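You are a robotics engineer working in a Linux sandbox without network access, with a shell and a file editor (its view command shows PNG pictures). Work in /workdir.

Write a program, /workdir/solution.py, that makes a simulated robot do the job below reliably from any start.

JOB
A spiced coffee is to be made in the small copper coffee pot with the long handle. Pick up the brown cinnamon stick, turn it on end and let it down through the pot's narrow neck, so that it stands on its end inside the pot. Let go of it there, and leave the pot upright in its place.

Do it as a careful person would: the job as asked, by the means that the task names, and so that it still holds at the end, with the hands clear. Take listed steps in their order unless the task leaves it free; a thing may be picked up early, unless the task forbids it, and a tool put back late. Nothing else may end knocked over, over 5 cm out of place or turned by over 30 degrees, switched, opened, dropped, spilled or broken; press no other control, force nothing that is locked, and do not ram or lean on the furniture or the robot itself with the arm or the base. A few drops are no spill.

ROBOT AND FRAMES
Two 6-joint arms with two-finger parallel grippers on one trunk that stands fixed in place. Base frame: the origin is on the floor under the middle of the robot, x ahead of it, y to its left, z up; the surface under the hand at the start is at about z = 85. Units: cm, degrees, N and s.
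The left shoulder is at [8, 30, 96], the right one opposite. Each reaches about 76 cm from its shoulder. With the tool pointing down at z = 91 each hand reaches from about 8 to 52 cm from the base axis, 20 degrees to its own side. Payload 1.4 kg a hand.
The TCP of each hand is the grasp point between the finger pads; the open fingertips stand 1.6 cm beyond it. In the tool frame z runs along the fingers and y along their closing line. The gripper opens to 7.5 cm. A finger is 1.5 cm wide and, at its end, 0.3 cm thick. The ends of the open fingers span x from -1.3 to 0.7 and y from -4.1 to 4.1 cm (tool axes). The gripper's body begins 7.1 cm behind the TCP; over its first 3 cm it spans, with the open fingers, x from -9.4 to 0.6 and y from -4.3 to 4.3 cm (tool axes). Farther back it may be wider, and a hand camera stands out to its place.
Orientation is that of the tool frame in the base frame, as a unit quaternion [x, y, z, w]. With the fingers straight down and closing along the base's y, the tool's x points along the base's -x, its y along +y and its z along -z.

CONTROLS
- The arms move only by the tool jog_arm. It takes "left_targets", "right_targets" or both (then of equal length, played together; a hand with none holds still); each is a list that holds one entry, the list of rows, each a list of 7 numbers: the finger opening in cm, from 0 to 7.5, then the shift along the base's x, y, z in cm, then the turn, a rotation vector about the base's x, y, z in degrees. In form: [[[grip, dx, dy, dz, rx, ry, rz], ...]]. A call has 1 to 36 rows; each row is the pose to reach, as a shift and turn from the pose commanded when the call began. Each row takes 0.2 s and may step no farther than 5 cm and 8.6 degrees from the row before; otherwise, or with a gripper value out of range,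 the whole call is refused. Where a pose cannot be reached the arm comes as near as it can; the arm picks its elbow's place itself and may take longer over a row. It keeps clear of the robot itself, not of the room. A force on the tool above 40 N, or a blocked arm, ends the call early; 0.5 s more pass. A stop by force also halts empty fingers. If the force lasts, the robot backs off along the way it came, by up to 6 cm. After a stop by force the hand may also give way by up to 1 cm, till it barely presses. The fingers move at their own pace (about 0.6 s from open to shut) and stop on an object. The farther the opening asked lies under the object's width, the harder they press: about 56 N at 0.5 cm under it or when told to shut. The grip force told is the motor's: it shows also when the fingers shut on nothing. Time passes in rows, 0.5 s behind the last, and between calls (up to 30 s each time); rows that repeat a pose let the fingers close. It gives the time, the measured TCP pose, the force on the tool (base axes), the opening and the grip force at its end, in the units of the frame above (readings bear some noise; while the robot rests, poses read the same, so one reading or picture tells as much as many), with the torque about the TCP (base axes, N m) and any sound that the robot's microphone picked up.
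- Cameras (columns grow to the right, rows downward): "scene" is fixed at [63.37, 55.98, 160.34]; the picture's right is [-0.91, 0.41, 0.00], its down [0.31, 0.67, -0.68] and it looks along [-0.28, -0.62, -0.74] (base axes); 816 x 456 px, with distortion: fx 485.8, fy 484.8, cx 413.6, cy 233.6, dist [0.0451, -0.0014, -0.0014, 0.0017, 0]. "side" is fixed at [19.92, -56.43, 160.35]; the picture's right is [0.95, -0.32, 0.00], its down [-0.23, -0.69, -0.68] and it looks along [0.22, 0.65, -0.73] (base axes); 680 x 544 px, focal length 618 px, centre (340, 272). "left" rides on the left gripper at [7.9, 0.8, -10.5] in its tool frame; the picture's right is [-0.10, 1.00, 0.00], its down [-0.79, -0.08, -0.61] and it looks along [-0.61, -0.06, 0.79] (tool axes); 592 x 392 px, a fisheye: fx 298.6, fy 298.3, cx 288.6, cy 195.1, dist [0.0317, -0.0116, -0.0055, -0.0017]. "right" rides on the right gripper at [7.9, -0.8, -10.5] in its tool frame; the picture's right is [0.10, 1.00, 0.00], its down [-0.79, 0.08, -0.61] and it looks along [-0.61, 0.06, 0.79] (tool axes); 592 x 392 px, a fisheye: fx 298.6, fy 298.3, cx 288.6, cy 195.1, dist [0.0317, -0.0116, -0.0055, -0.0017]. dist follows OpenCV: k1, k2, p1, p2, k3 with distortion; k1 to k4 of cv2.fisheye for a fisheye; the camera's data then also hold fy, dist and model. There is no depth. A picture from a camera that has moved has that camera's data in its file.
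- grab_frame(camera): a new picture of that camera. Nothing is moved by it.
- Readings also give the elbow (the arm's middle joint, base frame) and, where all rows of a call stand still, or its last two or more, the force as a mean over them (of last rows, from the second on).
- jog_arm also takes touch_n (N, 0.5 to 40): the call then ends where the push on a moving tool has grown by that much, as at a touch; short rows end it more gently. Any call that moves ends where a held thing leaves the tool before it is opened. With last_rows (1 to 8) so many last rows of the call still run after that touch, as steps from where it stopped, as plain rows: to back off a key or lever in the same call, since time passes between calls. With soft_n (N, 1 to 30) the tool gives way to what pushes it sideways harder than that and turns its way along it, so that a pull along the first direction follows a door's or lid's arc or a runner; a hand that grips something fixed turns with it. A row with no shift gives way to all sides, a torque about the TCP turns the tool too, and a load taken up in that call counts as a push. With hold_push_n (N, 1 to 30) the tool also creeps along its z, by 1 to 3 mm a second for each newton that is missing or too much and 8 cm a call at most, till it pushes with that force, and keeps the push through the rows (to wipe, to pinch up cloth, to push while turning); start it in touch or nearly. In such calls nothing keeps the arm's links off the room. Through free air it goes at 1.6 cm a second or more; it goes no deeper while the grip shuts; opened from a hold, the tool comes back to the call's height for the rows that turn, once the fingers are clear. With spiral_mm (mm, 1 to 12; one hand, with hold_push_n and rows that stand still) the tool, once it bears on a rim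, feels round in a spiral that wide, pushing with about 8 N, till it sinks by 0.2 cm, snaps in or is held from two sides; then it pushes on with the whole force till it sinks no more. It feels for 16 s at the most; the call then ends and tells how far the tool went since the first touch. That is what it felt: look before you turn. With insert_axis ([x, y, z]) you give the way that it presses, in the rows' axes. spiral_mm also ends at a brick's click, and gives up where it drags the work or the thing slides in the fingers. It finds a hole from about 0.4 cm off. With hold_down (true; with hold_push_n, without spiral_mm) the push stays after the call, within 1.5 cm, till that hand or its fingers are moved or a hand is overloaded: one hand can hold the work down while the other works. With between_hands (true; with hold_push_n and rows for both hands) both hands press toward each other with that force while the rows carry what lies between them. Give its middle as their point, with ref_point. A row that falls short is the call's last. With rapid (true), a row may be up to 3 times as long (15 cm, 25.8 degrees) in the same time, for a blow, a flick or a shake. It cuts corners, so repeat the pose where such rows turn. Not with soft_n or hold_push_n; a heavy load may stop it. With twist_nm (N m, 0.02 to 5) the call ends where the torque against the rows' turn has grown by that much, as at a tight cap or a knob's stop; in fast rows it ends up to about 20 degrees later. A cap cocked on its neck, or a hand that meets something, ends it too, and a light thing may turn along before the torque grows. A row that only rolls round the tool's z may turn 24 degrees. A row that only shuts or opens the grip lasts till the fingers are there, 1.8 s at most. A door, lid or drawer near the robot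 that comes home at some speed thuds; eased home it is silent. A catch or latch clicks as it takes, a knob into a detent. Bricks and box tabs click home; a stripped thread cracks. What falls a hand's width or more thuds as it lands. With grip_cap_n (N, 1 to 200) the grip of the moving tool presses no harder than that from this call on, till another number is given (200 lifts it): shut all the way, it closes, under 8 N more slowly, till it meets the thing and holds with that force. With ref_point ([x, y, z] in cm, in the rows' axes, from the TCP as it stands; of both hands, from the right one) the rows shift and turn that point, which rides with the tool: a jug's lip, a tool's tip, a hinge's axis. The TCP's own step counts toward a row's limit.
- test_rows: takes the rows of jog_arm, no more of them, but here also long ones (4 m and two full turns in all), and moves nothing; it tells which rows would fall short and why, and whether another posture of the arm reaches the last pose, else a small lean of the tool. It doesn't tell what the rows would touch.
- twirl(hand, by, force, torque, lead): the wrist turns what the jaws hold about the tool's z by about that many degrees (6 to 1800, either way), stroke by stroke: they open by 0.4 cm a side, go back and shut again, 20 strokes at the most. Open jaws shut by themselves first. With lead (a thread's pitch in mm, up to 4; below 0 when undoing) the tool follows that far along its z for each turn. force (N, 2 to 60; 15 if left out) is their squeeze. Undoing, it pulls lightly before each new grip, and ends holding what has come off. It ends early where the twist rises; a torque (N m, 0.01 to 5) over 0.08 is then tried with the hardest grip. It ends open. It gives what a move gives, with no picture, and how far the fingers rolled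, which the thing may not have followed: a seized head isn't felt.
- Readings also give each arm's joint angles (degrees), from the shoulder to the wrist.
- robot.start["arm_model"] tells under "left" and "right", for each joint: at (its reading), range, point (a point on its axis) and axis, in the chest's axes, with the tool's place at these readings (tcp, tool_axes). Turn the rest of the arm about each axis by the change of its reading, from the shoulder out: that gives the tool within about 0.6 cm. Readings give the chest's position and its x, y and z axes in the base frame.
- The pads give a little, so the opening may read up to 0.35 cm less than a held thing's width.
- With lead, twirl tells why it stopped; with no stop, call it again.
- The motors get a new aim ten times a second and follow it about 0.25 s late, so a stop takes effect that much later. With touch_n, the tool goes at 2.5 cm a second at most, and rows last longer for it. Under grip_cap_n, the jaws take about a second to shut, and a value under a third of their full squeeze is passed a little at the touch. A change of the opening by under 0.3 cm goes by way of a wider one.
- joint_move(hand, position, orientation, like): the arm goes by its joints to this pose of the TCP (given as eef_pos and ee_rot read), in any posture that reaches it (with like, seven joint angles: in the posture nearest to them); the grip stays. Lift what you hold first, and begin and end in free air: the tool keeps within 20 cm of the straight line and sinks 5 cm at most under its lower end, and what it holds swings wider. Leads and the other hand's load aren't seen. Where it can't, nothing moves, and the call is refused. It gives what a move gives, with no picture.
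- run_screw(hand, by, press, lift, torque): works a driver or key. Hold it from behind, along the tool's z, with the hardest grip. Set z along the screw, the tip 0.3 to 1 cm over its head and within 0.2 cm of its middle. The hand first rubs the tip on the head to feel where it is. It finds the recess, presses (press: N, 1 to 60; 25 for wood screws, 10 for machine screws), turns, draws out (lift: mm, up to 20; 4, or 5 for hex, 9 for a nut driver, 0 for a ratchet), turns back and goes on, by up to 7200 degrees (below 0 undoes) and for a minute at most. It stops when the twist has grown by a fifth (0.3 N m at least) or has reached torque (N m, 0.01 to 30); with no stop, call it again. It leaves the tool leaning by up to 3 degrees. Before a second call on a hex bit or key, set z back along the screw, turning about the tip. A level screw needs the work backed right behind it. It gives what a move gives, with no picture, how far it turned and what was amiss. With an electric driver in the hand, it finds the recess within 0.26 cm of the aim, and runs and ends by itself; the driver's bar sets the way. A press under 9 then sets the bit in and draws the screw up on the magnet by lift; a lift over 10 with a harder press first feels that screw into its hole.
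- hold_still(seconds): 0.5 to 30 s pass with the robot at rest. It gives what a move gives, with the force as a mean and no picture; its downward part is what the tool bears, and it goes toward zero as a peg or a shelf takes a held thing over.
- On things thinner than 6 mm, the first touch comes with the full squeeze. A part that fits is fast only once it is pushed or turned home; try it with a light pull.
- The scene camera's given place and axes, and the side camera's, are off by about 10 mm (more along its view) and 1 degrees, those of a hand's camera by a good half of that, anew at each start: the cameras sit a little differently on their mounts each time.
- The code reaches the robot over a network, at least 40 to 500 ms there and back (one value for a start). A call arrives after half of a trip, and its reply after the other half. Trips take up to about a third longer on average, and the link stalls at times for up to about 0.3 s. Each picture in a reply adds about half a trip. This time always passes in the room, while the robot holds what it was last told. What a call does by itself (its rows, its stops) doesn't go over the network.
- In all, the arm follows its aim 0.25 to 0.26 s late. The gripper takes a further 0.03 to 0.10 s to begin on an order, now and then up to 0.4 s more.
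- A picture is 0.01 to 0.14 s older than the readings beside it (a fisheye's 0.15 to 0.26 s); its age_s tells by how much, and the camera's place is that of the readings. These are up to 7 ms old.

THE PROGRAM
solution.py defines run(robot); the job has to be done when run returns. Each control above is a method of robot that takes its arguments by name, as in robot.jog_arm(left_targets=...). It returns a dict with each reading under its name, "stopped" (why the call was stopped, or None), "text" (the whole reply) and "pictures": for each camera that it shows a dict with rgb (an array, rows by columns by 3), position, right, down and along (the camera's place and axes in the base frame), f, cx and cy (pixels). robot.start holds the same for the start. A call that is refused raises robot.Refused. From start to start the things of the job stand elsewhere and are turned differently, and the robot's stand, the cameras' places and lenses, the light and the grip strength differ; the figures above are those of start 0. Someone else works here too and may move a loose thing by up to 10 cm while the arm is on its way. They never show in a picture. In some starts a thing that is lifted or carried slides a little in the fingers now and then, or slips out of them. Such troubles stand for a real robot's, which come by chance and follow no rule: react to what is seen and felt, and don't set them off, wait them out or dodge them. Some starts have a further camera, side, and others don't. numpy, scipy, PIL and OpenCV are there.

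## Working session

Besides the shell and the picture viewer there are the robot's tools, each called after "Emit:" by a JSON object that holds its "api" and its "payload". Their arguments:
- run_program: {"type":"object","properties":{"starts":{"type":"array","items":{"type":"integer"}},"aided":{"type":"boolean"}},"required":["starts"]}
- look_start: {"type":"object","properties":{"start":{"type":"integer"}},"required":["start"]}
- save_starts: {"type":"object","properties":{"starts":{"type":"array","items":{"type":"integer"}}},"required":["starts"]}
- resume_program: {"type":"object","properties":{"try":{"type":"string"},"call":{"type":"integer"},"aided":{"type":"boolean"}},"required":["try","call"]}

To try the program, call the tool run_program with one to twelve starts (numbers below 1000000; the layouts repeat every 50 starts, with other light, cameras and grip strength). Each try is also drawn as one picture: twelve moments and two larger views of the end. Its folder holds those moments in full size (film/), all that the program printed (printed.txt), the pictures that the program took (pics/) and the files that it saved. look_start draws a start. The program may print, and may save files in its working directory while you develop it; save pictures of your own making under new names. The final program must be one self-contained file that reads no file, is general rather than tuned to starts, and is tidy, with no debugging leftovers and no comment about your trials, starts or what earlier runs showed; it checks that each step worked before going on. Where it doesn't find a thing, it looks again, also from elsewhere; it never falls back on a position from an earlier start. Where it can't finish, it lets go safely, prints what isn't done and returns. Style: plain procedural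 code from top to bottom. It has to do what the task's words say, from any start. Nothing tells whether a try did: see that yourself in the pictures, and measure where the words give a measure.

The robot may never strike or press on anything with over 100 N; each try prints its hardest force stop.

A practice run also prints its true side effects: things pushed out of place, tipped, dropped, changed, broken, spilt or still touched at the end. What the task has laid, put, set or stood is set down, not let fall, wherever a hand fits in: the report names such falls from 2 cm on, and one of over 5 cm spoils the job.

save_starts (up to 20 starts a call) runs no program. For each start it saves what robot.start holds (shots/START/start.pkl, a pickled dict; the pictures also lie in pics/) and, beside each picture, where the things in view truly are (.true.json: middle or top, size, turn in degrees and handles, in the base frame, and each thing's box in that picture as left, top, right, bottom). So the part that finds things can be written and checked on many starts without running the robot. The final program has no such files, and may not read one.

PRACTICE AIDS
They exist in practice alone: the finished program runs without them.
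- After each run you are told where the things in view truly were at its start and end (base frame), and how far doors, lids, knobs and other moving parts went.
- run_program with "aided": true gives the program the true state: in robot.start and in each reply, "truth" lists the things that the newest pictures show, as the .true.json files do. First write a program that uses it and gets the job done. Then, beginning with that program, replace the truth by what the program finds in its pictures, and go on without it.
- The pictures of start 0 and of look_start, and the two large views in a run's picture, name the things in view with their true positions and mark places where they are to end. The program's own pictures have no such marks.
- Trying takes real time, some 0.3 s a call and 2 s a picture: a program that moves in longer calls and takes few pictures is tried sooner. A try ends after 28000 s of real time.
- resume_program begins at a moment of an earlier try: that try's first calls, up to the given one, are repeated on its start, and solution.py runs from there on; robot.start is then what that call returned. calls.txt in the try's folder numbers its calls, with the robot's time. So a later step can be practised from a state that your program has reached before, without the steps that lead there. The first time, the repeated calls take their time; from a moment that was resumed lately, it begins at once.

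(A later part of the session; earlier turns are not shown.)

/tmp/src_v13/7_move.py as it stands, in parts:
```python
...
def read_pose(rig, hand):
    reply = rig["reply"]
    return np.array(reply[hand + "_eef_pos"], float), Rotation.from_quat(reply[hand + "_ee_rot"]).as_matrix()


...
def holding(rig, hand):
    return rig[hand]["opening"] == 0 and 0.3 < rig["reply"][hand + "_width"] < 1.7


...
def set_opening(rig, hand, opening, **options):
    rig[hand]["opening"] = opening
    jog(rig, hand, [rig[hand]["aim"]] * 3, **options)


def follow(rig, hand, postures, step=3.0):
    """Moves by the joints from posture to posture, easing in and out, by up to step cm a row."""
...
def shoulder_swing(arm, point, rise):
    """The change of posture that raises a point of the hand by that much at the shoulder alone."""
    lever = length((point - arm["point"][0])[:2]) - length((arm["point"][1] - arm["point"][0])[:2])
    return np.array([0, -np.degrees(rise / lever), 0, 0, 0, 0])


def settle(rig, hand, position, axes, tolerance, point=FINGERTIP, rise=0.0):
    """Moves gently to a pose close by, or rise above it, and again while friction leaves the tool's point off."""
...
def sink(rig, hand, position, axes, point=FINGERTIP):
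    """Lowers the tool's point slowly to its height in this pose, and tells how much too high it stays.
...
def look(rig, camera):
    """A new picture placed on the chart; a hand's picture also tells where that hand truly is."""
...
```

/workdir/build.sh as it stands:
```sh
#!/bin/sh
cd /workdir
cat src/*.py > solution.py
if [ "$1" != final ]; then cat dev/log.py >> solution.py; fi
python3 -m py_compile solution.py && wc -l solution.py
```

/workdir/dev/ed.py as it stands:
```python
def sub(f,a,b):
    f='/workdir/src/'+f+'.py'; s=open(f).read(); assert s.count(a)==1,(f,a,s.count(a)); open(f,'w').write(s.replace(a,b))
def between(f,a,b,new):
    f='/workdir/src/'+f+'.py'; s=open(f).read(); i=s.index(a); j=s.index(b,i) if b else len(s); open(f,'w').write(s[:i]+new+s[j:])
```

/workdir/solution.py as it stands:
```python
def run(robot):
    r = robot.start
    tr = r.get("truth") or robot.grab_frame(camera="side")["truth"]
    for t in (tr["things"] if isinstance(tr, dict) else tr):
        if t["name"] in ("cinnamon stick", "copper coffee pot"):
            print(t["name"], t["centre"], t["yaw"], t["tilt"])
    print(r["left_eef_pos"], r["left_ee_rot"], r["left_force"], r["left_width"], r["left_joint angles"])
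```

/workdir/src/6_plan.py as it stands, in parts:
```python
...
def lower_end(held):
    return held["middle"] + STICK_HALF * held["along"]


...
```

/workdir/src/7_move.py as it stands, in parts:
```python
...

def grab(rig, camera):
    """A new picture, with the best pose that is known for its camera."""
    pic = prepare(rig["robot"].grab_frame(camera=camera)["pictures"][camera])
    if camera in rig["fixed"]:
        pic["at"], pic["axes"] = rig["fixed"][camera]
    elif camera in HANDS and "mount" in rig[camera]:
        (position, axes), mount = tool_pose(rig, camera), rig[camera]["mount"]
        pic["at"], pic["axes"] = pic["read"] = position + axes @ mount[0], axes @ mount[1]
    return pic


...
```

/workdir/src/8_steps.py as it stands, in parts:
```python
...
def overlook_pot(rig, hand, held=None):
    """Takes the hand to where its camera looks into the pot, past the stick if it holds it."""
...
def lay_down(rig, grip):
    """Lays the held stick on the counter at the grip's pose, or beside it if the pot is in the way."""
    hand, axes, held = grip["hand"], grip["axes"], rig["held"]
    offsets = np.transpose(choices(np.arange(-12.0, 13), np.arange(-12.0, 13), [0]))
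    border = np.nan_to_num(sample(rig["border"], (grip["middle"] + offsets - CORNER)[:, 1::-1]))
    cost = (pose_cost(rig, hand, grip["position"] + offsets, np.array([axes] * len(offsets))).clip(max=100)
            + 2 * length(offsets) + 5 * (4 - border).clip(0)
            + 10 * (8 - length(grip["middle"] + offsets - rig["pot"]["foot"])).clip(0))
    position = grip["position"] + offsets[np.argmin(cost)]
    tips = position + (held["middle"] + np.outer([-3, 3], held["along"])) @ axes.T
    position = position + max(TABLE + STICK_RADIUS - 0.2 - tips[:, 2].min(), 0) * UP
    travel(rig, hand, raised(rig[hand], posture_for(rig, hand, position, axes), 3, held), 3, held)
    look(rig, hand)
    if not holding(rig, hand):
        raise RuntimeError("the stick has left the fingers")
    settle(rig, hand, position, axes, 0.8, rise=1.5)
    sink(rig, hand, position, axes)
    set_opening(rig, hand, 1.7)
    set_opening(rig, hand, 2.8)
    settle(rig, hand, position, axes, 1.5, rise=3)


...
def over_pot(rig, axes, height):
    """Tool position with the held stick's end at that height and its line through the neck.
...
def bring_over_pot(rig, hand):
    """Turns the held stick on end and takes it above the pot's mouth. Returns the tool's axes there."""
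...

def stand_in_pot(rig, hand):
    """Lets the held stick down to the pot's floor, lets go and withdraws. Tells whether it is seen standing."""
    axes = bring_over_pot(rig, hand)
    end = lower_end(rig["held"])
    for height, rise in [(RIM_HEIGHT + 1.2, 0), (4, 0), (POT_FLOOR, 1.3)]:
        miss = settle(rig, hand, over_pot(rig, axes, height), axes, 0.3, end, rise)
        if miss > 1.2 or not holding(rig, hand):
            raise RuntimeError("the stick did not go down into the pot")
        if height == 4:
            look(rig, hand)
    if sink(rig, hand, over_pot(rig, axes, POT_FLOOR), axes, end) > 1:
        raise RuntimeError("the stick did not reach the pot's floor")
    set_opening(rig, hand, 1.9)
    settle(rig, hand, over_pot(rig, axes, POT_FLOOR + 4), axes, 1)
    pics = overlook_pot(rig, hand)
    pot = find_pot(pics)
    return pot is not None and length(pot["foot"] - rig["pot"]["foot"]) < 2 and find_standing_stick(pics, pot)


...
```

```bash
cd /workdir && python3 - <<'E'
exec(open('dev/ed.py').read())
sub('7_move','''def grab(rig, camera):''','''def withdraw(rig, hand):
    """Raises the hand slowly, at the shoulder alone, till the fingers are clear of what they were at."""
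    arm, start = rig[hand], read_pose(rig, hand)[0]
    for rise in (7, 3, 3):
        follow(rig, hand, [arm["aim"] + shoulder_swing(arm, start, rise)], step=0.6)
        if read_pose(rig, hand)[0][2] > start[2] + 2.5:
            return


def grab(rig, camera):''')
sub('8_steps','''    settle(rig, hand, position, axes, 1.5, rise=3)
''','''    withdraw(rig, hand)
''')
between('8_steps','def stand_in_pot','    pics = overlook_pot(rig, hand)\n','''def let_down(rig, hand, axes):
    """Lowers the held stick through the neck, and tells whether it has reached the pot's floor."""
    end = lower_end(rig["held"])
    for height, rise in [(RIM_HEIGHT + 1.2, 0), (4, 0), (POT_FLOOR, 1.3)]:
        miss = settle(rig, hand, over_pot(rig, axes, height), axes, 0.3, end, rise)
        if miss > 1.2 or not holding(rig, hand):
            return False
        if height == 4:
            look(rig, hand)
    return sink(rig, hand, over_pot(rig, axes, POT_FLOOR), axes, end) < 1


def stand_in_pot(rig, hand):
    """Stands the held stick in the pot, lets go and withdraws. Tells whether it is then seen standing."""
    if not let_down(rig, hand, bring_over_pot(rig, hand)):
        withdraw(rig, hand)
        raise RuntimeError("the stick did not get down to the pot's floor")
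    set_opening(rig, hand, 1.9)
    withdraw(rig, hand)
''')
E
./build.sh; for r in 013 014 016 018 019 021; do python3 dev/sum.py $r; done | grep -o "REL.*" | sed 's/| o//' | sort -t n -k3 | awk '{print}' | sed 's/\[[0-9]*\] POT//' | column -c 200
```

```text
1280 solution.pybash: column: command not found
```

Emit:
{"api": "run_program", "payload": {"starts": [80,81,82,83,84,85,86,87,88,189,239,311], "aided": true}}

```text
start 80: the program ran to its end; ended at 144 s after 69 calls; force stops 0; side effects: none; picture: runs/026_start80/film.png
truly, at the start (base frame, cm): cinnamon stick middle [44.4, 2.8, 85.6], turned -36.0 degrees; copper coffee pot middle [45.8, -25.7, 90.4], turned -124.0 degrees; brass mortar middle [67.0, 30.0, 89.6], turned -180.0 degrees; cutlery chest top drawer middle [57.5, 13.3, 72.0], slid to 0.0 (shut 0.0, open 35.9); crockery cupboard left drawer middle [58.1, -34.7, 72.1], slid to 0.0 (shut 0.0, open 35.9); brass pestle middle [69.7, 11.0, 86.7], turned -90.0 degrees; coffee cup middle [64.2, -17.0, 87.5], turned -180.0 degrees; wick snuffer middle [66.5, -45.1, 86.2], turned 10.0 degrees; spirit burner middle [68.2, -37.0, 89.7], turned -90.0 degrees; nut cracker middle [68.0, 55.0, 88.4], turned -90.0 degrees; cutlery chest second drawer middle [57.4, 13.3, 56.2], slid to 0.0 (shut 0.0, open 35.9); brass weight middle [80.0, 19.0, 86.3], turned -90.0 degrees; garlic clove middle [83.0, 33.1, 86.1], turned 180.0 degrees; brass weight middle [80.0, 13.5, 86.7], turned -90.0 degrees; saucer middle [83.0, 35.0, 85.8], turned -180.0 degrees; garlic clove middle [83.0, 34.9, 86.1], turned 180.0 degrees
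truly, at the end (base frame, cm): cinnamon stick middle [57.7, -24.2, 89.2], turned -143.0 degrees; copper coffee pot middle [54.7, -29.4, 90.4], turned -117.0 degrees; brass mortar middle [67.0, 30.0, 89.6], turned -180.0 degrees; coffee cup middle [64.2, -17.0, 87.5], turned -180.0 degrees; spirit burner middle [68.2, -37.0, 89.7], turned -90.0 degrees; wick snuffer middle [66.5, -45.1, 86.2], turned 10.0 degrees
truly, parts that move: cutlery chest top drawer slides from 0 (shut) to 359 (open) mm: 0 at the start, 0 to 0 on the way, 0 at the end; crockery cupboard left drawer slides from 0 (shut) to 359 (open) mm: 0 at the start, 0 to 0 on the way, 0 at the end; cutlery chest second drawer slides from 0 (shut) to 359 (open) mm: 0 at the start, 0 to 0 on the way, 0 at the end; cracker lever turns from -80 (shut) to 0 (open) degrees: -80 at the start, -80 to -80 on the way, -80 at the end; right balance pan turns from -9 (shut) to 9 (open) degrees: 0 at the start, 0 to 0 on the way, 0 at the end; left balance pan turns from -9 (shut) to 9 (open) degrees: 0 at the start, 0 to 0 on the way, 0 at the end; balance beam turns from -7 (shut) to 7 (open) degrees: 0 at the start, 0 to 0 on the way, 0 at the end; press ram slides from 0 (shut) to 93 (open) mm: 0 at the start, 0 to 0 on the way, 0 at the end
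The cinnamon stick stands in the pot.

start 81: the program ran to its end; ended at 338 s after 146 calls; force stops 0; side effects: none; picture: runs/026_start81/film.png
truly, at the start (base frame, cm): cinnamon stick middle [59.9, 5.2, 85.6], turned -35.0 degrees; copper coffee pot middle [43.9, -12.8, 90.4], turned 10.0 degrees; wick snuffer middle [66.5, -40.1, 86.2], turned 10.0 degrees; brass mortar middle [67.0, 35.0, 89.6], turned -180.0 degrees; spirit burner middle [68.2, -32.0, 89.7], turned -90.0 degrees; coffee cup middle [64.2, -12.0, 87.5], turned -180.0 degrees; brass pestle middle [69.7, 16.0, 86.7], turned -90.0 degrees; cutlery chest second drawer middle [57.4, 18.3, 56.2], slid to 0.0 (shut 0.0, open 35.9); brass weight middle [80.0, 24.0, 86.3], turned -90.0 degrees; nut cracker middle [68.0, 60.0, 88.4], turned -90.0 degrees; brass weight middle [80.0, 18.5, 86.7], turned -90.0 degrees; brass weight middle [80.0, 13.0, 87.1], turned -90.0 degrees; garlic clove middle [83.0, 38.1, 86.1], turned 180.0 degrees; saucer middle [83.0, 40.0, 85.8], turned -180.0 degrees; garlic clove middle [83.0, 39.9, 86.1], turned 180.0 degrees; garlic clove middle [83.0, 41.7, 86.1], turned 180.0 degrees
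truly, at the end (base frame, cm): cinnamon stick middle [43.3, -18.9, 89.3], turned 165.0 degrees; copper coffee pot middle [47.3, -18.5, 90.4], turned 2.0 degrees; brass mortar middle [67.0, 35.0, 89.6], turned -180.0 degrees; wick snuffer middle [66.5, -40.1, 86.2], turned 10.0 degrees; spirit burner middle [68.2, -32.0, 89.7], turned -90.0 degrees
truly, parts that move: cutlery chest second drawer slides from 0 (shut) to 359 (open) mm: 0 at the start, 0 to 0 on the way, 0 at the end; left balance pan turns from -9 (shut) to 9 (open) degrees: 0 at the start, 0 to 0 on the way, 0 at the end; right balance pan turns from -9 (shut) to 9 (open) degrees: 0 at the start, 0 to 0 on the way, 0 at the end; balance beam turns from -7 (shut) to 7 (open) degrees: 0 at the start, 0 to 0 on the way, 0 at the end; press ram slides from 0 (shut) to 93 (open) mm: 0 at the start, 0 to 0 on the way, 0 at the end
Trouble: the pot has been moved
The cinnamon stick stands in the pot.

start 82: the program ran to its end; ended at 305 s after 158 calls; force stops 0; side effects: none; picture: runs/026_start82/film.png
truly, at the start (base frame, cm): cinnamon stick middle [63.8, 24.1, 85.6], turned -19.0 degrees; copper coffee pot middle [58.2, -18.5, 90.4], turned -142.0 degrees; crockery cupboard left drawer middle [68.1, -34.7, 72.1], slid to 0.0 (shut 0.0, open 35.9); cutlery chest top drawer middle [67.5, 13.3, 72.0], slid to 0.0 (shut 0.0, open 35.9); brass mortar middle [77.0, 30.0, 89.6], turned -180.0 degrees; coffee cup middle [74.2, -17.0, 87.5], turned -180.0 degrees; wick snuffer middle [76.5, -45.1, 86.2], turned 10.0 degrees; spirit burner middle [78.2, -37.0, 89.7], turned -90.0 degrees; brass pestle middle [79.7, 11.0, 86.7], turned -90.0 degrees
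truly, at the end (base frame, cm): cinnamon stick middle [63.1, -14.8, 89.2], turned -160.0 degrees; copper coffee pot middle [58.2, -18.5, 90.4], turned -142.0 degrees
truly, parts that move: crockery cupboard left drawer slides from 0 (shut) to 359 (open) mm: 0 at the start, 0 to 0 on the way, 0 at the end; cutlery chest top drawer slides from 0 (shut) to 359 (open) mm: 0 at the start, 0 to 0 on the way, 0 at the end; cracker lever turns from -80 (shut) to 0 (open) degrees: -80 at the start, -80 to -80 on the way, -80 at the end; cutlery chest second drawer slides from 0 (shut) to 359 (open) mm: 0 at the start, 0 to 0 on the way, 0 at the end; right balance pan turns from -9 (shut) to 9 (open) degrees: 0 at the start, 0 to 0 on the way, 0 at the end
The cinnamon stick stands in the pot.

start 83: the program ran to its end; ended at 239 s after 117 calls; force stops 0; side effects: none; picture: runs/026_start83/film.png
truly, at the start (base frame, cm): cinnamon stick middle [70.9, 15.4, 85.6], turned -174.0 degrees; copper coffee pot middle [54.5, -18.6, 90.4], turned 160.0 degrees; crockery cupboard left drawer middle [68.1, -34.7, 72.1], slid to 0.0 (shut 0.0, open 35.9); cutlery chest top drawer middle [67.5, 13.3, 72.0], slid to 0.0 (shut 0.0, open 35.9); coffee cup middle [74.2, -17.0, 87.5], turned -180.0 degrees; brass mortar middle [77.0, 30.0, 89.6], turned -180.0 degrees; wick snuffer middle [76.5, -45.1, 86.2], turned 10.0 degrees; spirit burner middle [78.2, -37.0, 89.7], turned -90.0 degrees; brass pestle middle [79.7, 11.0, 86.7], turned -90.0 degrees
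truly, at the end (base frame, cm): cinnamon stick middle [60.4, -20.3, 89.3], turned 0.0 degrees; copper coffee pot middle [54.5, -18.6, 90.4], turned 160.0 degrees
truly, parts that move: crockery cupboard left drawer slides from 0 (shut) to 359 (open) mm: 0 at the start, 0 to 0 on the way, 0 at the end; cutlery chest top drawer slides from 0 (shut) to 359 (open) mm: 0 at the start, 0 to 0 on the way, 0 at the end; left balance pan turns from -9 (shut) to 9 (open) degrees: 0 at the start, 0 to 0 on the way, 0 at the end; cutlery chest second drawer slides from 0 (shut) to 359 (open) mm: 0 at the start, 0 to 0 on the way, 0 at the end
The cinnamon stick stands in the pot.

start 84: the program ran to its end; ended at 243 s after 114 calls; force stops 0; side effects: none; picture: runs/026_start84/film.png
truly, at the start (base frame, cm): cinnamon stick middle [51.2, 19.2, 85.6], turned -147.0 degrees; copper coffee pot middle [54.4, -0.8, 90.4], turned 22.0 degrees; crockery cupboard left drawer middle [68.1, -34.7, 72.1], slid to 0.0 (shut 0.0, open 35.9); cutlery chest top drawer middle [67.5, 13.3, 72.0], slid to 0.0 (shut 0.0, open 35.9); coffee cup middle [74.2, -17.0, 87.5], turned -180.0 degrees; brass mortar middle [77.0, 30.0, 89.6], turned -180.0 degrees; wick snuffer middle [76.5, -45.1, 86.2], turned 10.0 degrees; spirit burner middle [78.2, -37.0, 89.7], turned -90.0 degrees; brass pestle middle [79.7, 11.0, 86.7], turned -90.0 degrees
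truly, at the end (base frame, cm): cinnamon stick middle [48.7, -2.4, 89.1], turned 171.0 degrees; copper coffee pot middle [54.4, -0.8, 90.4], turned 22.0 degrees
truly, parts that move: crockery cupboard left drawer slides from 0 (shut) to 359 (open) mm: 0 at the start, 0 to 0 on the way, 0 at the end; cutlery chest top drawer slides from 0 (shut) to 359 (open) mm: 0 at the start, 0 to 0 on the way, 0 at the end; cutlery chest second drawer slides from 0 (shut) to 359 (open) mm: 0 at the start, 0 to 0 on the way, 0 at the end
The cinnamon stick stands in the pot.

start 85: the program ran to its end; ended at 245 s after 111 calls; force stops 0; side effects: none; picture: runs/026_start85/film.png
truly, at the start (base frame, cm): cinnamon stick middle [64.3, 7.4, 85.6], turned -57.0 degrees; copper coffee pot middle [51.5, -12.4, 90.4], turned 149.0 degrees; brass mortar middle [72.0, 30.0, 89.6], turned -180.0 degrees; coffee cup middle [69.2, -17.0, 87.5], turned -180.0 degrees; wick snuffer middle [71.5, -45.1, 86.2], turned 10.0 degrees; spirit burner middle [73.2, -37.0, 89.7], turned -90.0 degrees; brass pestle middle [74.7, 11.0, 86.7], turned -90.0 degrees; nut cracker middle [73.0, 55.0, 88.4], turned -90.0 degrees; cutlery chest second drawer middle [62.4, 13.3, 56.2], slid to 0.0 (shut 0.0, open 35.9)
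truly, at the end (base frame, cm): cinnamon stick middle [57.0, -15.4, 89.3], turned -176.0 degrees; copper coffee pot middle [51.5, -12.4, 90.4], turned 149.0 degrees
truly, parts that move: cutlery chest second drawer slides from 0 (shut) to 359 (open) mm: 0 at the start, 0 to 0 on the way, 0 at the end; cutlery chest top drawer slides from 0 (shut) to 359 (open) mm: 0 at the start, 0 to 0 on the way, 0 at the end; crockery cupboard left drawer slides from 0 (shut) to 359 (open) mm: 0 at the start, 0 to 0 on the way, 0 at the end; balance beam turns from -7 (shut) to 7 (open) degrees: 0 at the start, 0 to 0 on the way, 0 at the end; left balance pan turns from -9 (shut) to 9 (open) degrees: 0 at the start, 0 to 0 on the way, 0 at the end; right balance pan turns from -9 (shut) to 9 (open) degrees: 0 at the start, 0 to 0 on the way, 0 at the end
The cinnamon stick stands in the pot.

start 86: the program ran to its end; ended at 143 s after 70 calls; force stops 0; side effects: none; picture: runs/026_start86/film.png
truly, at the start (base frame, cm): cinnamon stick middle [53.9, 13.4, 85.6], turned -105.0 degrees; copper coffee pot middle [65.8, 3.9, 90.4], turned 14.0 degrees; crockery cupboard left drawer middle [68.1, -34.7, 72.1], slid to 0.0 (shut 0.0, open 35.9); cutlery chest top drawer middle [67.5, 13.3, 72.0], slid to 0.0 (shut 0.0, open 35.9); coffee cup middle [74.2, -17.0, 87.5], turned -180.0 degrees; brass mortar middle [77.0, 30.0, 89.6], turned -180.0 degrees; wick snuffer middle [76.5, -45.1, 86.2], turned 10.0 degrees; spirit burner middle [78.2, -37.0, 89.7], turned -90.0 degrees; brass pestle middle [79.7, 11.0, 86.7], turned -90.0 degrees
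truly, at the end (base frame, cm): cinnamon stick middle [61.9, 3.0, 89.3], turned -170.0 degrees; copper coffee pot middle [65.7, 4.0, 90.4], turned 14.0 degrees
truly, parts that move: crockery cupboard left drawer slides from 0 (shut) to 359 (open) mm: 0 at the start, 0 to 0 on the way, 0 at the end; cutlery chest top drawer slides from 0 (shut) to 359 (open) mm: 0 at the start, 0 to 0 on the way, 0 at the end; cutlery chest second drawer slides from 0 (shut) to 359 (open) mm: 0 at the start, 0 to 0 on the way, 0 at the end
The cinnamon stick stands in the pot.

start 87: the program ran to its end; ended at 242 s after 114 calls; force stops 0; side effects: none; picture: runs/026_start87/film.png
truly, at the start (base frame, cm): cinnamon stick middle [46.1, 12.9, 85.6], turned 145.0 degrees; copper coffee pot middle [55.0, -12.2, 90.4], turned 32.0 degrees; wick snuffer middle [71.5, -40.1, 86.2], turned 10.0 degrees; brass mortar middle [72.0, 35.0, 89.6], turned -180.0 degrees; spirit burner middle [73.2, -32.0, 89.7], turned -90.0 degrees; coffee cup middle [69.2, -12.0, 87.5], turned -180.0 degrees; brass pestle middle [74.7, 16.0, 86.7], turned -90.0 degrees; cutlery chest second drawer middle [62.4, 18.3, 56.2], slid to 0.0 (shut 0.0, open 35.9)
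truly, at the end (base frame, cm): cinnamon stick middle [51.8, -14.8, 89.3], turned -12.0 degrees; copper coffee pot middle [55.0, -12.2, 90.4], turned 30.0 degrees
truly, parts that move: cutlery chest second drawer slides from 0 (shut) to 359 (open) mm: 0 at the start, 0 to 0 on the way, 0 at the end; cutlery chest top drawer slides from 0 (shut) to 359 (open) mm: 0 at the start, 0 to 0 on the way, 0 at the end; crockery cupboard left drawer slides from 0 (shut) to 359 (open) mm: 0 at the start, 0 to 0 on the way, 0 at the end
The cinnamon stick stands in the pot.

start 88: the program ran to its end; ended at 256 s after 119 calls; force stops 0; side effects: none; picture: runs/026_start88/film.png
truly, at the start (base frame, cm): cinnamon stick middle [53.0, 7.5, 85.6], turned -55.0 degrees; copper coffee pot middle [43.9, -12.7, 90.4], turned -30.0 degrees; coffee cup middle [64.2, -22.0, 87.5], turned -180.0 degrees; brass mortar middle [67.0, 25.0, 89.6], turned -180.0 degrees; spirit burner middle [68.2, -42.0, 89.7], turned -90.0 degrees; wick snuffer middle [66.5, -50.1, 86.2], turned 10.0 degrees; nut cracker middle [68.0, 50.0, 88.4], turned -90.0 degrees; brass pestle middle [69.7, 6.0, 86.7], turned -90.0 degrees; vegetable cupboard right drawer middle [58.1, 56.3, 61.6], slid to 0.0 (shut 0.0, open 35.9); cracker lever middle [68.0, 59.1, 101.8], turned to -80.0 degrees (shut -80.0, open 0.0); cutlery chest second drawer middle [57.4, 8.3, 56.2], slid to 0.0 (shut 0.0, open 35.9); saucer middle [83.0, 30.0, 85.8], turned -180.0 degrees; garlic clove middle [83.0, 29.9, 86.1], turned 180.0 degrees; garlic clove middle [83.0, 31.7, 86.1], turned 180.0 degrees; garlic clove middle [83.0, 28.1, 86.1], turned 180.0 degrees; brass weight middle [80.0,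 14.0, 86.3], turned -90.0 degrees
truly, at the end (base frame, cm): cinnamon stick middle [38.6, -9.5, 89.2], turned -29.0 degrees; copper coffee pot middle [43.9, -12.7, 90.4], turned -31.0 degrees; coffee cup middle [64.2, -22.0, 87.5], turned -180.0 degrees; brass mortar middle [67.0, 25.0, 89.6], turned -180.0 degrees
truly, parts that move: vegetable cupboard right drawer slides from 0 (shut) to 359 (open) mm: 0 at the start, 0 to 0 on the way, 0 at the end; cracker lever turns from -80 (shut) to 0 (open) degrees: -80 at the start, -80 to -80 on the way, -80 at the end; cutlery chest second drawer slides from 0 (shut) to 359 (open) mm: 0 at the start, 0 to 0 on the way, 0 at the end; left balance pan turns from -9 (shut) to 9 (open) degrees: 0 at the start, 0 to 0 on the way, 0 at the end; right balance pan turns from -9 (shut) to 9 (open) degrees: 0 at the start, 0 to 0 on the way, 0 at the end; cutlery chest top drawer slides from 0 (shut) to 359 (open) mm: 0 at the start, 0 to 0 on the way, 0 at the end; balance beam turns from -7 (shut) to 7 (open) degrees: 0 at the start, 0 to 0 on the way, 0 at the end
The cinnamon stick stands in the pot.

start 189: the program ran to its end; ended at 280 s after 122 calls; force stops 0; side effects: none; picture: runs/026_start189/film.png
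truly, at the start (base frame, cm): cinnamon stick middle [47.8, 9.1, 85.6], turned -172.0 degrees; copper coffee pot middle [49.9, -21.2, 90.4], turned -53.0 degrees; coffee cup middle [69.2, -17.0, 87.5], turned -180.0 degrees; brass mortar middle [72.0, 30.0, 89.6], turned -180.0 degrees; wick snuffer middle [71.5, -45.1, 86.2], turned 10.0 degrees; spirit burner middle [73.2, -37.0, 89.7], turned -90.0 degrees; brass pestle middle [74.7, 11.0, 86.7], turned -90.0 degrees; nut cracker middle [73.0, 55.0, 88.4], turned -90.0 degrees; cutlery chest second drawer middle [62.4, 13.3, 56.2], slid to 0.0 (shut 0.0, open 35.9)
truly, at the end (base frame, cm): cinnamon stick middle [47.0, -17.4, 89.4], turned 88.0 degrees; copper coffee pot middle [49.9, -21.1, 90.4], turned -53.0 degrees
truly, parts that move: cutlery chest second drawer slides from 0 (shut) to 359 (open) mm: 0 at the start, 0 to 0 on the way, 0 at the end; cutlery chest top drawer slides from 0 (shut) to 359 (open) mm: 0 at the start, 0 to 0 on the way, 0 at the end; crockery cupboard left drawer slides from 0 (shut) to 359 (open) mm: 0 at the start, 0 to 0 on the way, 0 at the end
The cinnamon stick stands in the pot.

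start 239: the program ran to its end; ended at 232 s after 117 calls; force stops 0; side effects: none; picture: runs/026_start239/film.png
truly, at the start (base frame, cm): cinnamon stick middle [47.8, 9.1, 85.6], turned -172.0 degrees; copper coffee pot middle [49.9, -21.2, 90.4], turned -53.0 degrees; coffee cup middle [69.2, -17.0, 87.5], turned -180.0 degrees; brass mortar middle [72.0, 30.0, 89.6], turned -180.0 degrees; wick snuffer middle [71.5, -45.1, 86.2], turned 10.0 degrees; spirit burner middle [73.2, -37.0, 89.7], turned -90.0 degrees; brass pestle middle [74.7, 11.0, 86.7], turned -90.0 degrees; nut cracker middle [73.0, 55.0, 88.4], turned -90.0 degrees; cutlery chest second drawer middle [62.4, 13.3, 56.2], slid to 0.0 (shut 0.0, open 35.9)
truly, at the end (base frame, cm): cinnamon stick middle [47.2, -18.2, 89.3], turned -72.0 degrees; copper coffee pot middle [49.9, -21.2, 90.4], turned -53.0 degrees
truly, parts that move: cutlery chest second drawer slides from 0 (shut) to 359 (open) mm: 0 at the start, 0 to 0 on the way, 0 at the end; cutlery chest top drawer slides from 0 (shut) to 359 (open) mm: 0 at the start, 0 to 0 on the way, 0 at the end; crockery cupboard left drawer slides from 0 (shut) to 359 (open) mm: 0 at the start, 0 to 0 on the way, 0 at the end
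The cinnamon stick stands in the pot.

start 311: the program ran to its end; ended at 167 s after 71 calls; force stops 0; side effects: none; picture: runs/026_start311/film.png
truly, at the start (base frame, cm): cinnamon stick middle [60.7, -5.4, 85.6], turned 132.0 degrees; copper coffee pot middle [49.1, -16.7, 90.4], turned 0.0 degrees; coffee cup middle [64.2, -22.0, 87.5], turned -180.0 degrees; brass mortar middle [67.0, 25.0, 89.6], turned -180.0 degrees; spirit burner middle [68.2, -42.0, 89.7], turned -90.0 degrees; wick snuffer middle [66.5, -50.1, 86.2], turned 10.0 degrees; nut cracker middle [68.0, 50.0, 88.4], turned -90.0 degrees; brass pestle middle [69.7, 6.0, 86.7], turned -90.0 degrees; cracker lever middle [68.0, 59.1, 101.8], turned to -80.0 degrees (shut -80.0, open 0.0); brass weight middle [80.0, 14.0, 86.3], turned -90.0 degrees; saucer middle [83.0, 30.0, 85.8], turned -180.0 degrees; garlic clove middle [83.0, 29.9, 86.1], turned 180.0 degrees; garlic clove middle [83.0, 28.1, 86.1], turned 180.0 degrees; garlic clove middle [83.0, 31.7, 86.1], turned 180.0 degrees
truly, at the end (base frame, cm): cinnamon stick middle [44.2, -16.5, 89.4], turned -159.0 degrees; copper coffee pot middle [49.1, -16.7, 90.4], turned 0.0 degrees; coffee cup middle [64.2, -22.0, 87.5], turned -180.0 degrees; brass mortar middle [67.0, 25.0, 89.6], turned -180.0 degrees
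truly, parts that move: cracker lever turns from -80 (shut) to 0 (open) degrees: -80 at the start, -80 to -80 on the way, -80 at the end; left balance pan turns from -9 (shut) to 9 (open) degrees: 0 at the start, 0 to 0 on the way, 0 at the end; right balance pan turns from -9 (shut) to 9 (open) degrees: 0 at the start, 0 to 0 on the way, 0 at the end; balance beam turns from -7 (shut) to 7 (open) degrees: 0 at the start, 0 to 0 on the way, 0 at the end; cutlery chest second drawer slides from 0 (shut) to 359 (open) mm: 0 at the start, 0 to 0 on the way, 0 at the end
The cinnamon stick stands in the pot.
```

```bash
cd /workdir; python3 dev/sum.py 026; echo; for r in 013 014 016 018 019 021; do python3 dev/sum.py $r; done | grep -o "REL.*" | sed -E 's/REL z([0-9.]+) off([0-9.]+) lean([0-9]+).*lean([0-9]+)/\3°,\2>\4/' | tr '\n' ' '; echo; awk '/> stand_in_pot/{p=1} p' runs/026_start84/dbg.txt | grep -E "TRUE|jog|err|sink|settle|held" | cut -c1-215 | head -50
```

```text
026_start80 143.8s [9] POT [ 8.9 -3.7  0. ] tilt 0 | REND r[0] s30 c[3] | o | REL z89.7 off0.4 lean13 | o => z89.2 lean20
026_start81 338.0s Lrelay r[0, 0] s-38 c[1, 4] | REND r[0] s30 c[3] | [70] POT [ 3.4 -5.7  0. ] tilt 0 | [74]  approach ('the pot has been moved') | REND r[0] s30 c[3] | o | REL z89.4 off0.5 lean3 | o => z89.3 lean11
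026_start82 305.2s Lrelay r[0, 0] s-30 c[1, 4] | Lrelay r[0, 0] s-15 c[0, 3] | REND r[0] s30 c[3] | o | REL z89.4 off0.5 lean4 | o => z89.2 lean9
026_start83 239.3s Lrelay r[16, 0] s-45 c[8, 4] | REND r[0] s30 c[3] | o | REL z89.4 off0.5 lean7 | o => z89.3 lean17
026_start84 243.3s Lrelay r[0, 0] s-8 c[0, 4] | LEND r[0] s30 c[4] | o | REL z89.6 off0.4 lean2 | o => z89.1 lean21
026_start85 244.7s Lrelay r[0, 0] s-45 c[2, 4] | REND r[0] s30 c[3] | o | REL z89.5 off0.9 lean7 | o => z89.3 lean15
026_start86 143.1s LEND r[8] s30 c[5] | o | REL z89.5 off0.1 lean0 | o => z89.3 lean16
026_start87 241.8s Lrelay r[0, 0] s-8 c[0, 4] | REND r[0] s30 c[3] | o | REL z89.4 off0.1 lean0 | o => z89.3 lean15
026_start88 255.6s Lrelay r[0, 0] s-22 c[0, 3] | LEND r[0] s30 c[3] | o | REL z89.5 off0.3 lean1 | o => z89.2 lean19
026_start189 280.0s Lrelay r[0, 0] s-15 c[0, 3] | LEND r[0] s30 c[3] | o | REL z89.5 off0.5 lean0 | o => z89.4 lean0
026_start239 231.9s Lrelay r[0, 0] s-15 c[0, 3] | LEND r[0] s30 c[3] | [81]hid | o | REL z89.4 off0.5 lean5 | o => z89.3 lean13
026_start311 167.0s REND r[18] s30 c[9] | o | REL z89.5 off0.2 lean0 | o => z89.4 lean0

1°,0.5>10 5°,0.8>13 0°,0.1>0 8°,0.5>18 2°,0.5>20 0°,0.4>0 1°,0.4>19 0°,0.1>0 9°,0.3>20 1°,0.2>17 2°,0.2>20 1°,0.3>17 9°,0.7>16 1°,0.4>20 0°,0.4>0 2°,0.4>13 0°,0.2>17 7°,0.5>14 3°,0.7>11 4°,0.4>3 1°,0.4>0 8°,0.6>15 9°,0.6>17 8°,0.6>17 5°,0.6>15 6°,0.4>17 2°,0.4>22 9°,0.4>13 2°,0.4>12 0°,0.3>0 3°,0.3>21 8°,0.6>16 4°,0.5>7 0°,0.1>0 9°,0.6>17 9°,0.6>17 0°,0.4>0 8°,0.5>16 8°,0.5>17 4°,0.7>10 1°,0.1>0 8°,0.7>13 0°,0.4>12 1°,0.2>4 1°,0.2>16 8°,0.8>13 7°,0.7>13 2°,0.6>11 1°,0.3>0 0°,0.1>0 8°,0.7>16 0°,0.1>0 3°,0.5>15 4°,0.5>15 0°,0.1>0 
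 194.3  87        TRUE cinnamon stick {'centre': [46.8, 9.5, 102.5], 'size': [8.0, 1.2, 1.2], 'yaw': -38.0, 'tilt': 61}
 194.3  87        jog left 33 [  0.    -1.94  -8.6   15.22 -65.25  -6.21  87.93] -> [47.33, 9.76, 104.66] F [0.7, 0.2, 1.4] w 1.0 51.7 q [ 25.7  30.5  51.7  70.6  86.  -11. ] 
 194.3  88      err left [-0.34 -0.42  0.23] [-2.32 -1.57 -0.25] tool ([ 46.99   9.34 104.89],z[ 0.4  -0.3  -0.87]y[0.61 0.79 0.01])
 194.3  90      err right [-0.29  0.69 -0.85] [-0.63  2.17  0.79] tool ([ 31.73 -29.39 111.04],z[ 0.49  0.36 -0.79]y[-0.58  0.81  0.02])
 194.3  91    > check_held  left (pic,pic,pic,pic) 
 194.3  91      < find_held_stick {middle=[1.36 0.   2.17] along=[ 0.87 -0.    0.49]}
 194.3  91    < check_held 0.08
 201.3  92      TRUE cinnamon stick {'centre': [49.3, -2.6, 98.8], 'size': [8.0, 1.2, 1.2], 'yaw': 133.0, 'tilt': 91}
 201.3  92      jog left 18 [  0.     1.48 -11.86  -4.18 -10.76 -29.84  28.84] -> [48.82, -2.17, 100.65] F [1.4, -0.3, 1.6] w 1.0 52.2 q [ 45.2  24.6  84.4  19.4 122.8  21.2] 
 201.3  93    err left [-0.75 -0.25  0.33] [-2.66 -1.19 -1.13] tool ([ 48.07  -2.42 100.98],z[ 0.86 -0.13 -0.5 ]y[ 0.14  0.99 -0.01])
 201.3  95    err right [-0.3   0.68 -0.86] [-0.63  2.15  0.78] tool ([ 31.71 -29.4  111.03],z[ 0.49  0.36 -0.79]y[-0.58  0.81  0.02])
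 201.3  96      < find_held_stick {middle=[ 1.31 -0.    2.4 ] along=[0.87 0.   0.49]}
 201.3  96    > settle  left [48.53 -2.49 99.16] z[ 0.86 -0.1  -0.5 ]y[0.12 0.99 0.  ] 0.30 [ 4.85 -0.    4.11] 0 
 205.3  97      TRUE cinnamon stick {'centre': [49.7, -2.8, 96.9], 'size': [8.0, 1.2, 1.2], 'yaw': 148.0, 'tilt': 90}
 205.3  97      jog left 7 [ 0.    0.46  0.   -1.85  0.78  0.05  1.13] -> [49.26, -2.25, 98.76] F [-1.1, 0.7, 1.7] w 1.0 52.6 q [ 45.   26.6  85.6  16.9 123.3  21.5] 
 205.3  97    < settle 0.13
 205.3  97    > settle  left [48.54 -2.49 95.26] z[ 0.86 -0.1  -0.5 ]y[0.12 0.99 0.  ] 0.30 [ 4.85 -0.    4.11] 0 
 208.6  98      TRUE cinnamon stick {'centre': [49.7, -2.6, 93.1], 'size': [8.0, 1.2, 1.2], 'yaw': 179.0, 'tilt': 91}
 208.6  98      jog left 13 [ 0.   -0.04  0.08 -3.81  0.32 -0.24  0.38] -> [49.26, -2.18, 95.02] F [-0.7, -0.4, 2.0] w 1.0 52.4 q [ 45.1  28.4  91.5   9.3 123.9  21.5] 
 208.6  98    < settle 0.15
 208.6  99    err left [-0.77 -0.28  0.4 ] [-2.71 -1.2  -1.33] tool ([48.49 -2.46 95.42],z[ 0.86 -0.11 -0.5 ]y[ 0.12  0.99 -0.  ])
 208.6  99    > settle  left [48.55 -2.49 91.71] z[ 0.86 -0.1  -0.5 ]y[0.12 0.99 0.  ] 0.30 [ 4.85 -0.    4.11] 1.30 
 211.6 100      TRUE cinnamon stick {'centre': [49.9, -2.6, 90.7], 'size': [8.0, 1.2, 1.2], 'yaw': 157.0, 'tilt': 92}
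 211.6 100      jog left 9 [ 0.    0.08 -0.05 -2.46 -1.   -1.06  0.21] -> [49.34, -2.17, 92.53] F [0.3, 0.2, 1.9] w 1.0 52.1 q [ 45.2  29.9  96.1   1.9 124.4  21.6] 
 211.6 100    < settle 0.10
 211.6 100    > sink  left [48.55 -2.49 91.71] z[ 0.86 -0.1  -0.5 ]y[0.12 0.99 0.  ] [ 4.85 -0.    4.11] 
 214.2 101      TRUE cinnamon stick {'centre': [50.0, -2.5, 89.6], 'size': [8.0, 1.2, 1.2], 'yaw': 167.0, 'tilt': 92}
 214.2 101      jog left 9 [ 0.   -0.08  0.08 -1.23  0.97  0.97  0.  ] -> [49.36, -2.25, 91.49] F [-1.2, 2.8, 2.2] w 1.0 52.3 q [ 45.3  31.2  96.4   0.8 124.9  21.8] 
 215.7 102      TRUE cinnamon stick {'centre': [50.0, -2.6, 89.6], 'size': [8.0, 1.2, 1.2], 'yaw': 168.0, 'tilt': 92}
 215.7 102      jog left 4 [ 0.   -0.02  0.02 -0.2   0.16  0.16 -0.  ] -> [49.42, -2.15, 91.46] F [-2.7, 3.0, 1.1] w 1.0 51.9 q [ 45.2  31.3  96.4   0.9 124.8  21.7] 
 217.2 103      TRUE cinnamon stick {'centre': [50.0, -2.6, 89.6], 'size': [8.0, 1.2, 1.2], 'yaw': 167.0, 'tilt': 92}
 217.2 103      jog left 4 [ 0.   -0.02  0.02 -0.2   0.16  0.16  0.  ] -> [49.51, -2.21, 91.4] F [-2.7, 2.0, 1.8] w 1.0 52.7 q [ 45.2  31.4  96.3   0.7 124.9  21.7] 
 218.8 104      TRUE cinnamon stick {'centre': [50.1, -2.7, 89.6], 'size': [8.0, 1.2, 1.2], 'yaw': 165.0, 'tilt': 92}
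 218.8 104      jog left 4 [ 0.   -0.02  0.02 -0.2   0.16  0.16  0.  ] -> [49.55, -2.23, 91.37] F [-1.9, 0.8, 2.5] w 1.0 51.6 q [ 45.2  31.6  96.3   0.4 124.9  21.7] 
 218.8 104    < sink 0.07
 220.7 105    TRUE cinnamon stick {'centre': [48.7, -2.4, 89.1], 'size': [8.0, 1.2, 1.2], 'yaw': 171.0, 'tilt': 111}
 220.7 105    jog left 5 [1.9 0.  0.  0.  0.  0.  0. ] -> [49.57, -2.28, 91.42] F [-1.8, 2.2, 2.2] w 1.91 0.1 q [ 45.2  31.6  96.    0.6 125.   21.7] 
 225.6 106    jog left 21 [ 1.9   0.24 -0.24  6.88 -5.45 -5.42 -0.  ] -> [49.5, -2.16, 96.13] F [1.2, -1.0, -1.7] w 1.91 0.1 q [ 45.1  25.9  96.4   1.4 124.8  21.9] 
 230.2 107        jog left 19 [  1.9   -2.71   1.87   2.59  15.14  33.34 -29.65] -> [46.74, -0.38, 99.84] F [-4.7, 4.2, -3.0] w 1.91 0.1 q [37.3 40.4 47.4 64.  92.3  1.1] 
 230.2 108      err left [-0.6  -0.44  0.13] [-2.41 -1.09 -0.25] tool ([46.14 -0.82 99.97],z[ 0.42 -0.29 -0.86]y[0.58 0.81 0.  ])
 230.2 110      err right [-0.3   0.67 -0.86] [-0.61  2.11  0.76] tool ([ 31.7  -29.41 111.03],z[ 0.49  0.36 -0.79]y[-0.58  0.81  0.02])
 239.6 112    jog left 30 [  1.9  -14.17  30.72  12.4   -6.03  -8.34   0.48] -> [33.02, 30.49, 111.77] F [1.1, -1.2, 0.8] w 1.91 0.0 q [-10.4 -12.9  87.2  76.4  65.5 -39. ] 
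 241.7 113  jog left 5 [7.5 0.  0.  0.  0.  0.  0. ] -> [32.87, 30.47, 111.89] F [2.1, 1.3, 1.6] w 7.48 0.1 q [-10.6 -13.3  87.5  76.4  65.1 -39.2] 
 243.3 114    jog right 4 [ 7.5   0.3  -0.67  0.86  0.61 -2.11 -0.76] -> [32.22, -30.71, 112.58] F [0.2, 0.7, -2.6] w 7.5 0.1 q [-13.9 -15.3  88.3  76.5  60.8 -39.9] 
```

```bash
cd /workdir && ./build.sh final && cp solution.py dev/final_v2.py && awk 'length>120' solution.py; grep -n "rise" solution.py | head -20; md5sum solution.py
```

```text
1178 solution.py
615:    gap = np.min([clearance(rig, centres + rise * UP, radii, belly) for rise in (0, 2.5, 5, 7.5)], axis=0)
819:def shoulder_swing(arm, point, rise):
822:    return np.array([0, -np.degrees(rise / lever), 0, 0, 0, 0])
825:def settle(rig, hand, position, axes, tolerance, point=FINGERTIP, rise=0.0):
826:    """Moves gently to a pose close by, or rise above it, and again while friction leaves the tool's point off."""
828:    goal = posture_for(rig, hand, position, axes, point) + shoulder_swing(arm, position, rise)
856:    for rise in (7, 3, 3):
857:        follow(rig, hand, [arm["aim"] + shoulder_swing(arm, start, rise)], step=0.6)
910:        follow(rig, hand, [posture_for(rig, hand, position + rise * UP, axes) for rise in (5, 10)])
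1009:    settle(rig, hand, position, axes, 0.25, rise=1.8)
1040:    settle(rig, hand, position, axes, 0.8, rise=1.5)
1106:    for height, rise in [(RIM_HEIGHT + 1.2, 0), (4, 0), (POT_FLOOR, 1.3)]:
1107:        miss = settle(rig, hand, over_pot(rig, axes, height), axes, 0.3, end, rise)
513e1f5a72be66e4e98ef06054720ed8  solution.py
```

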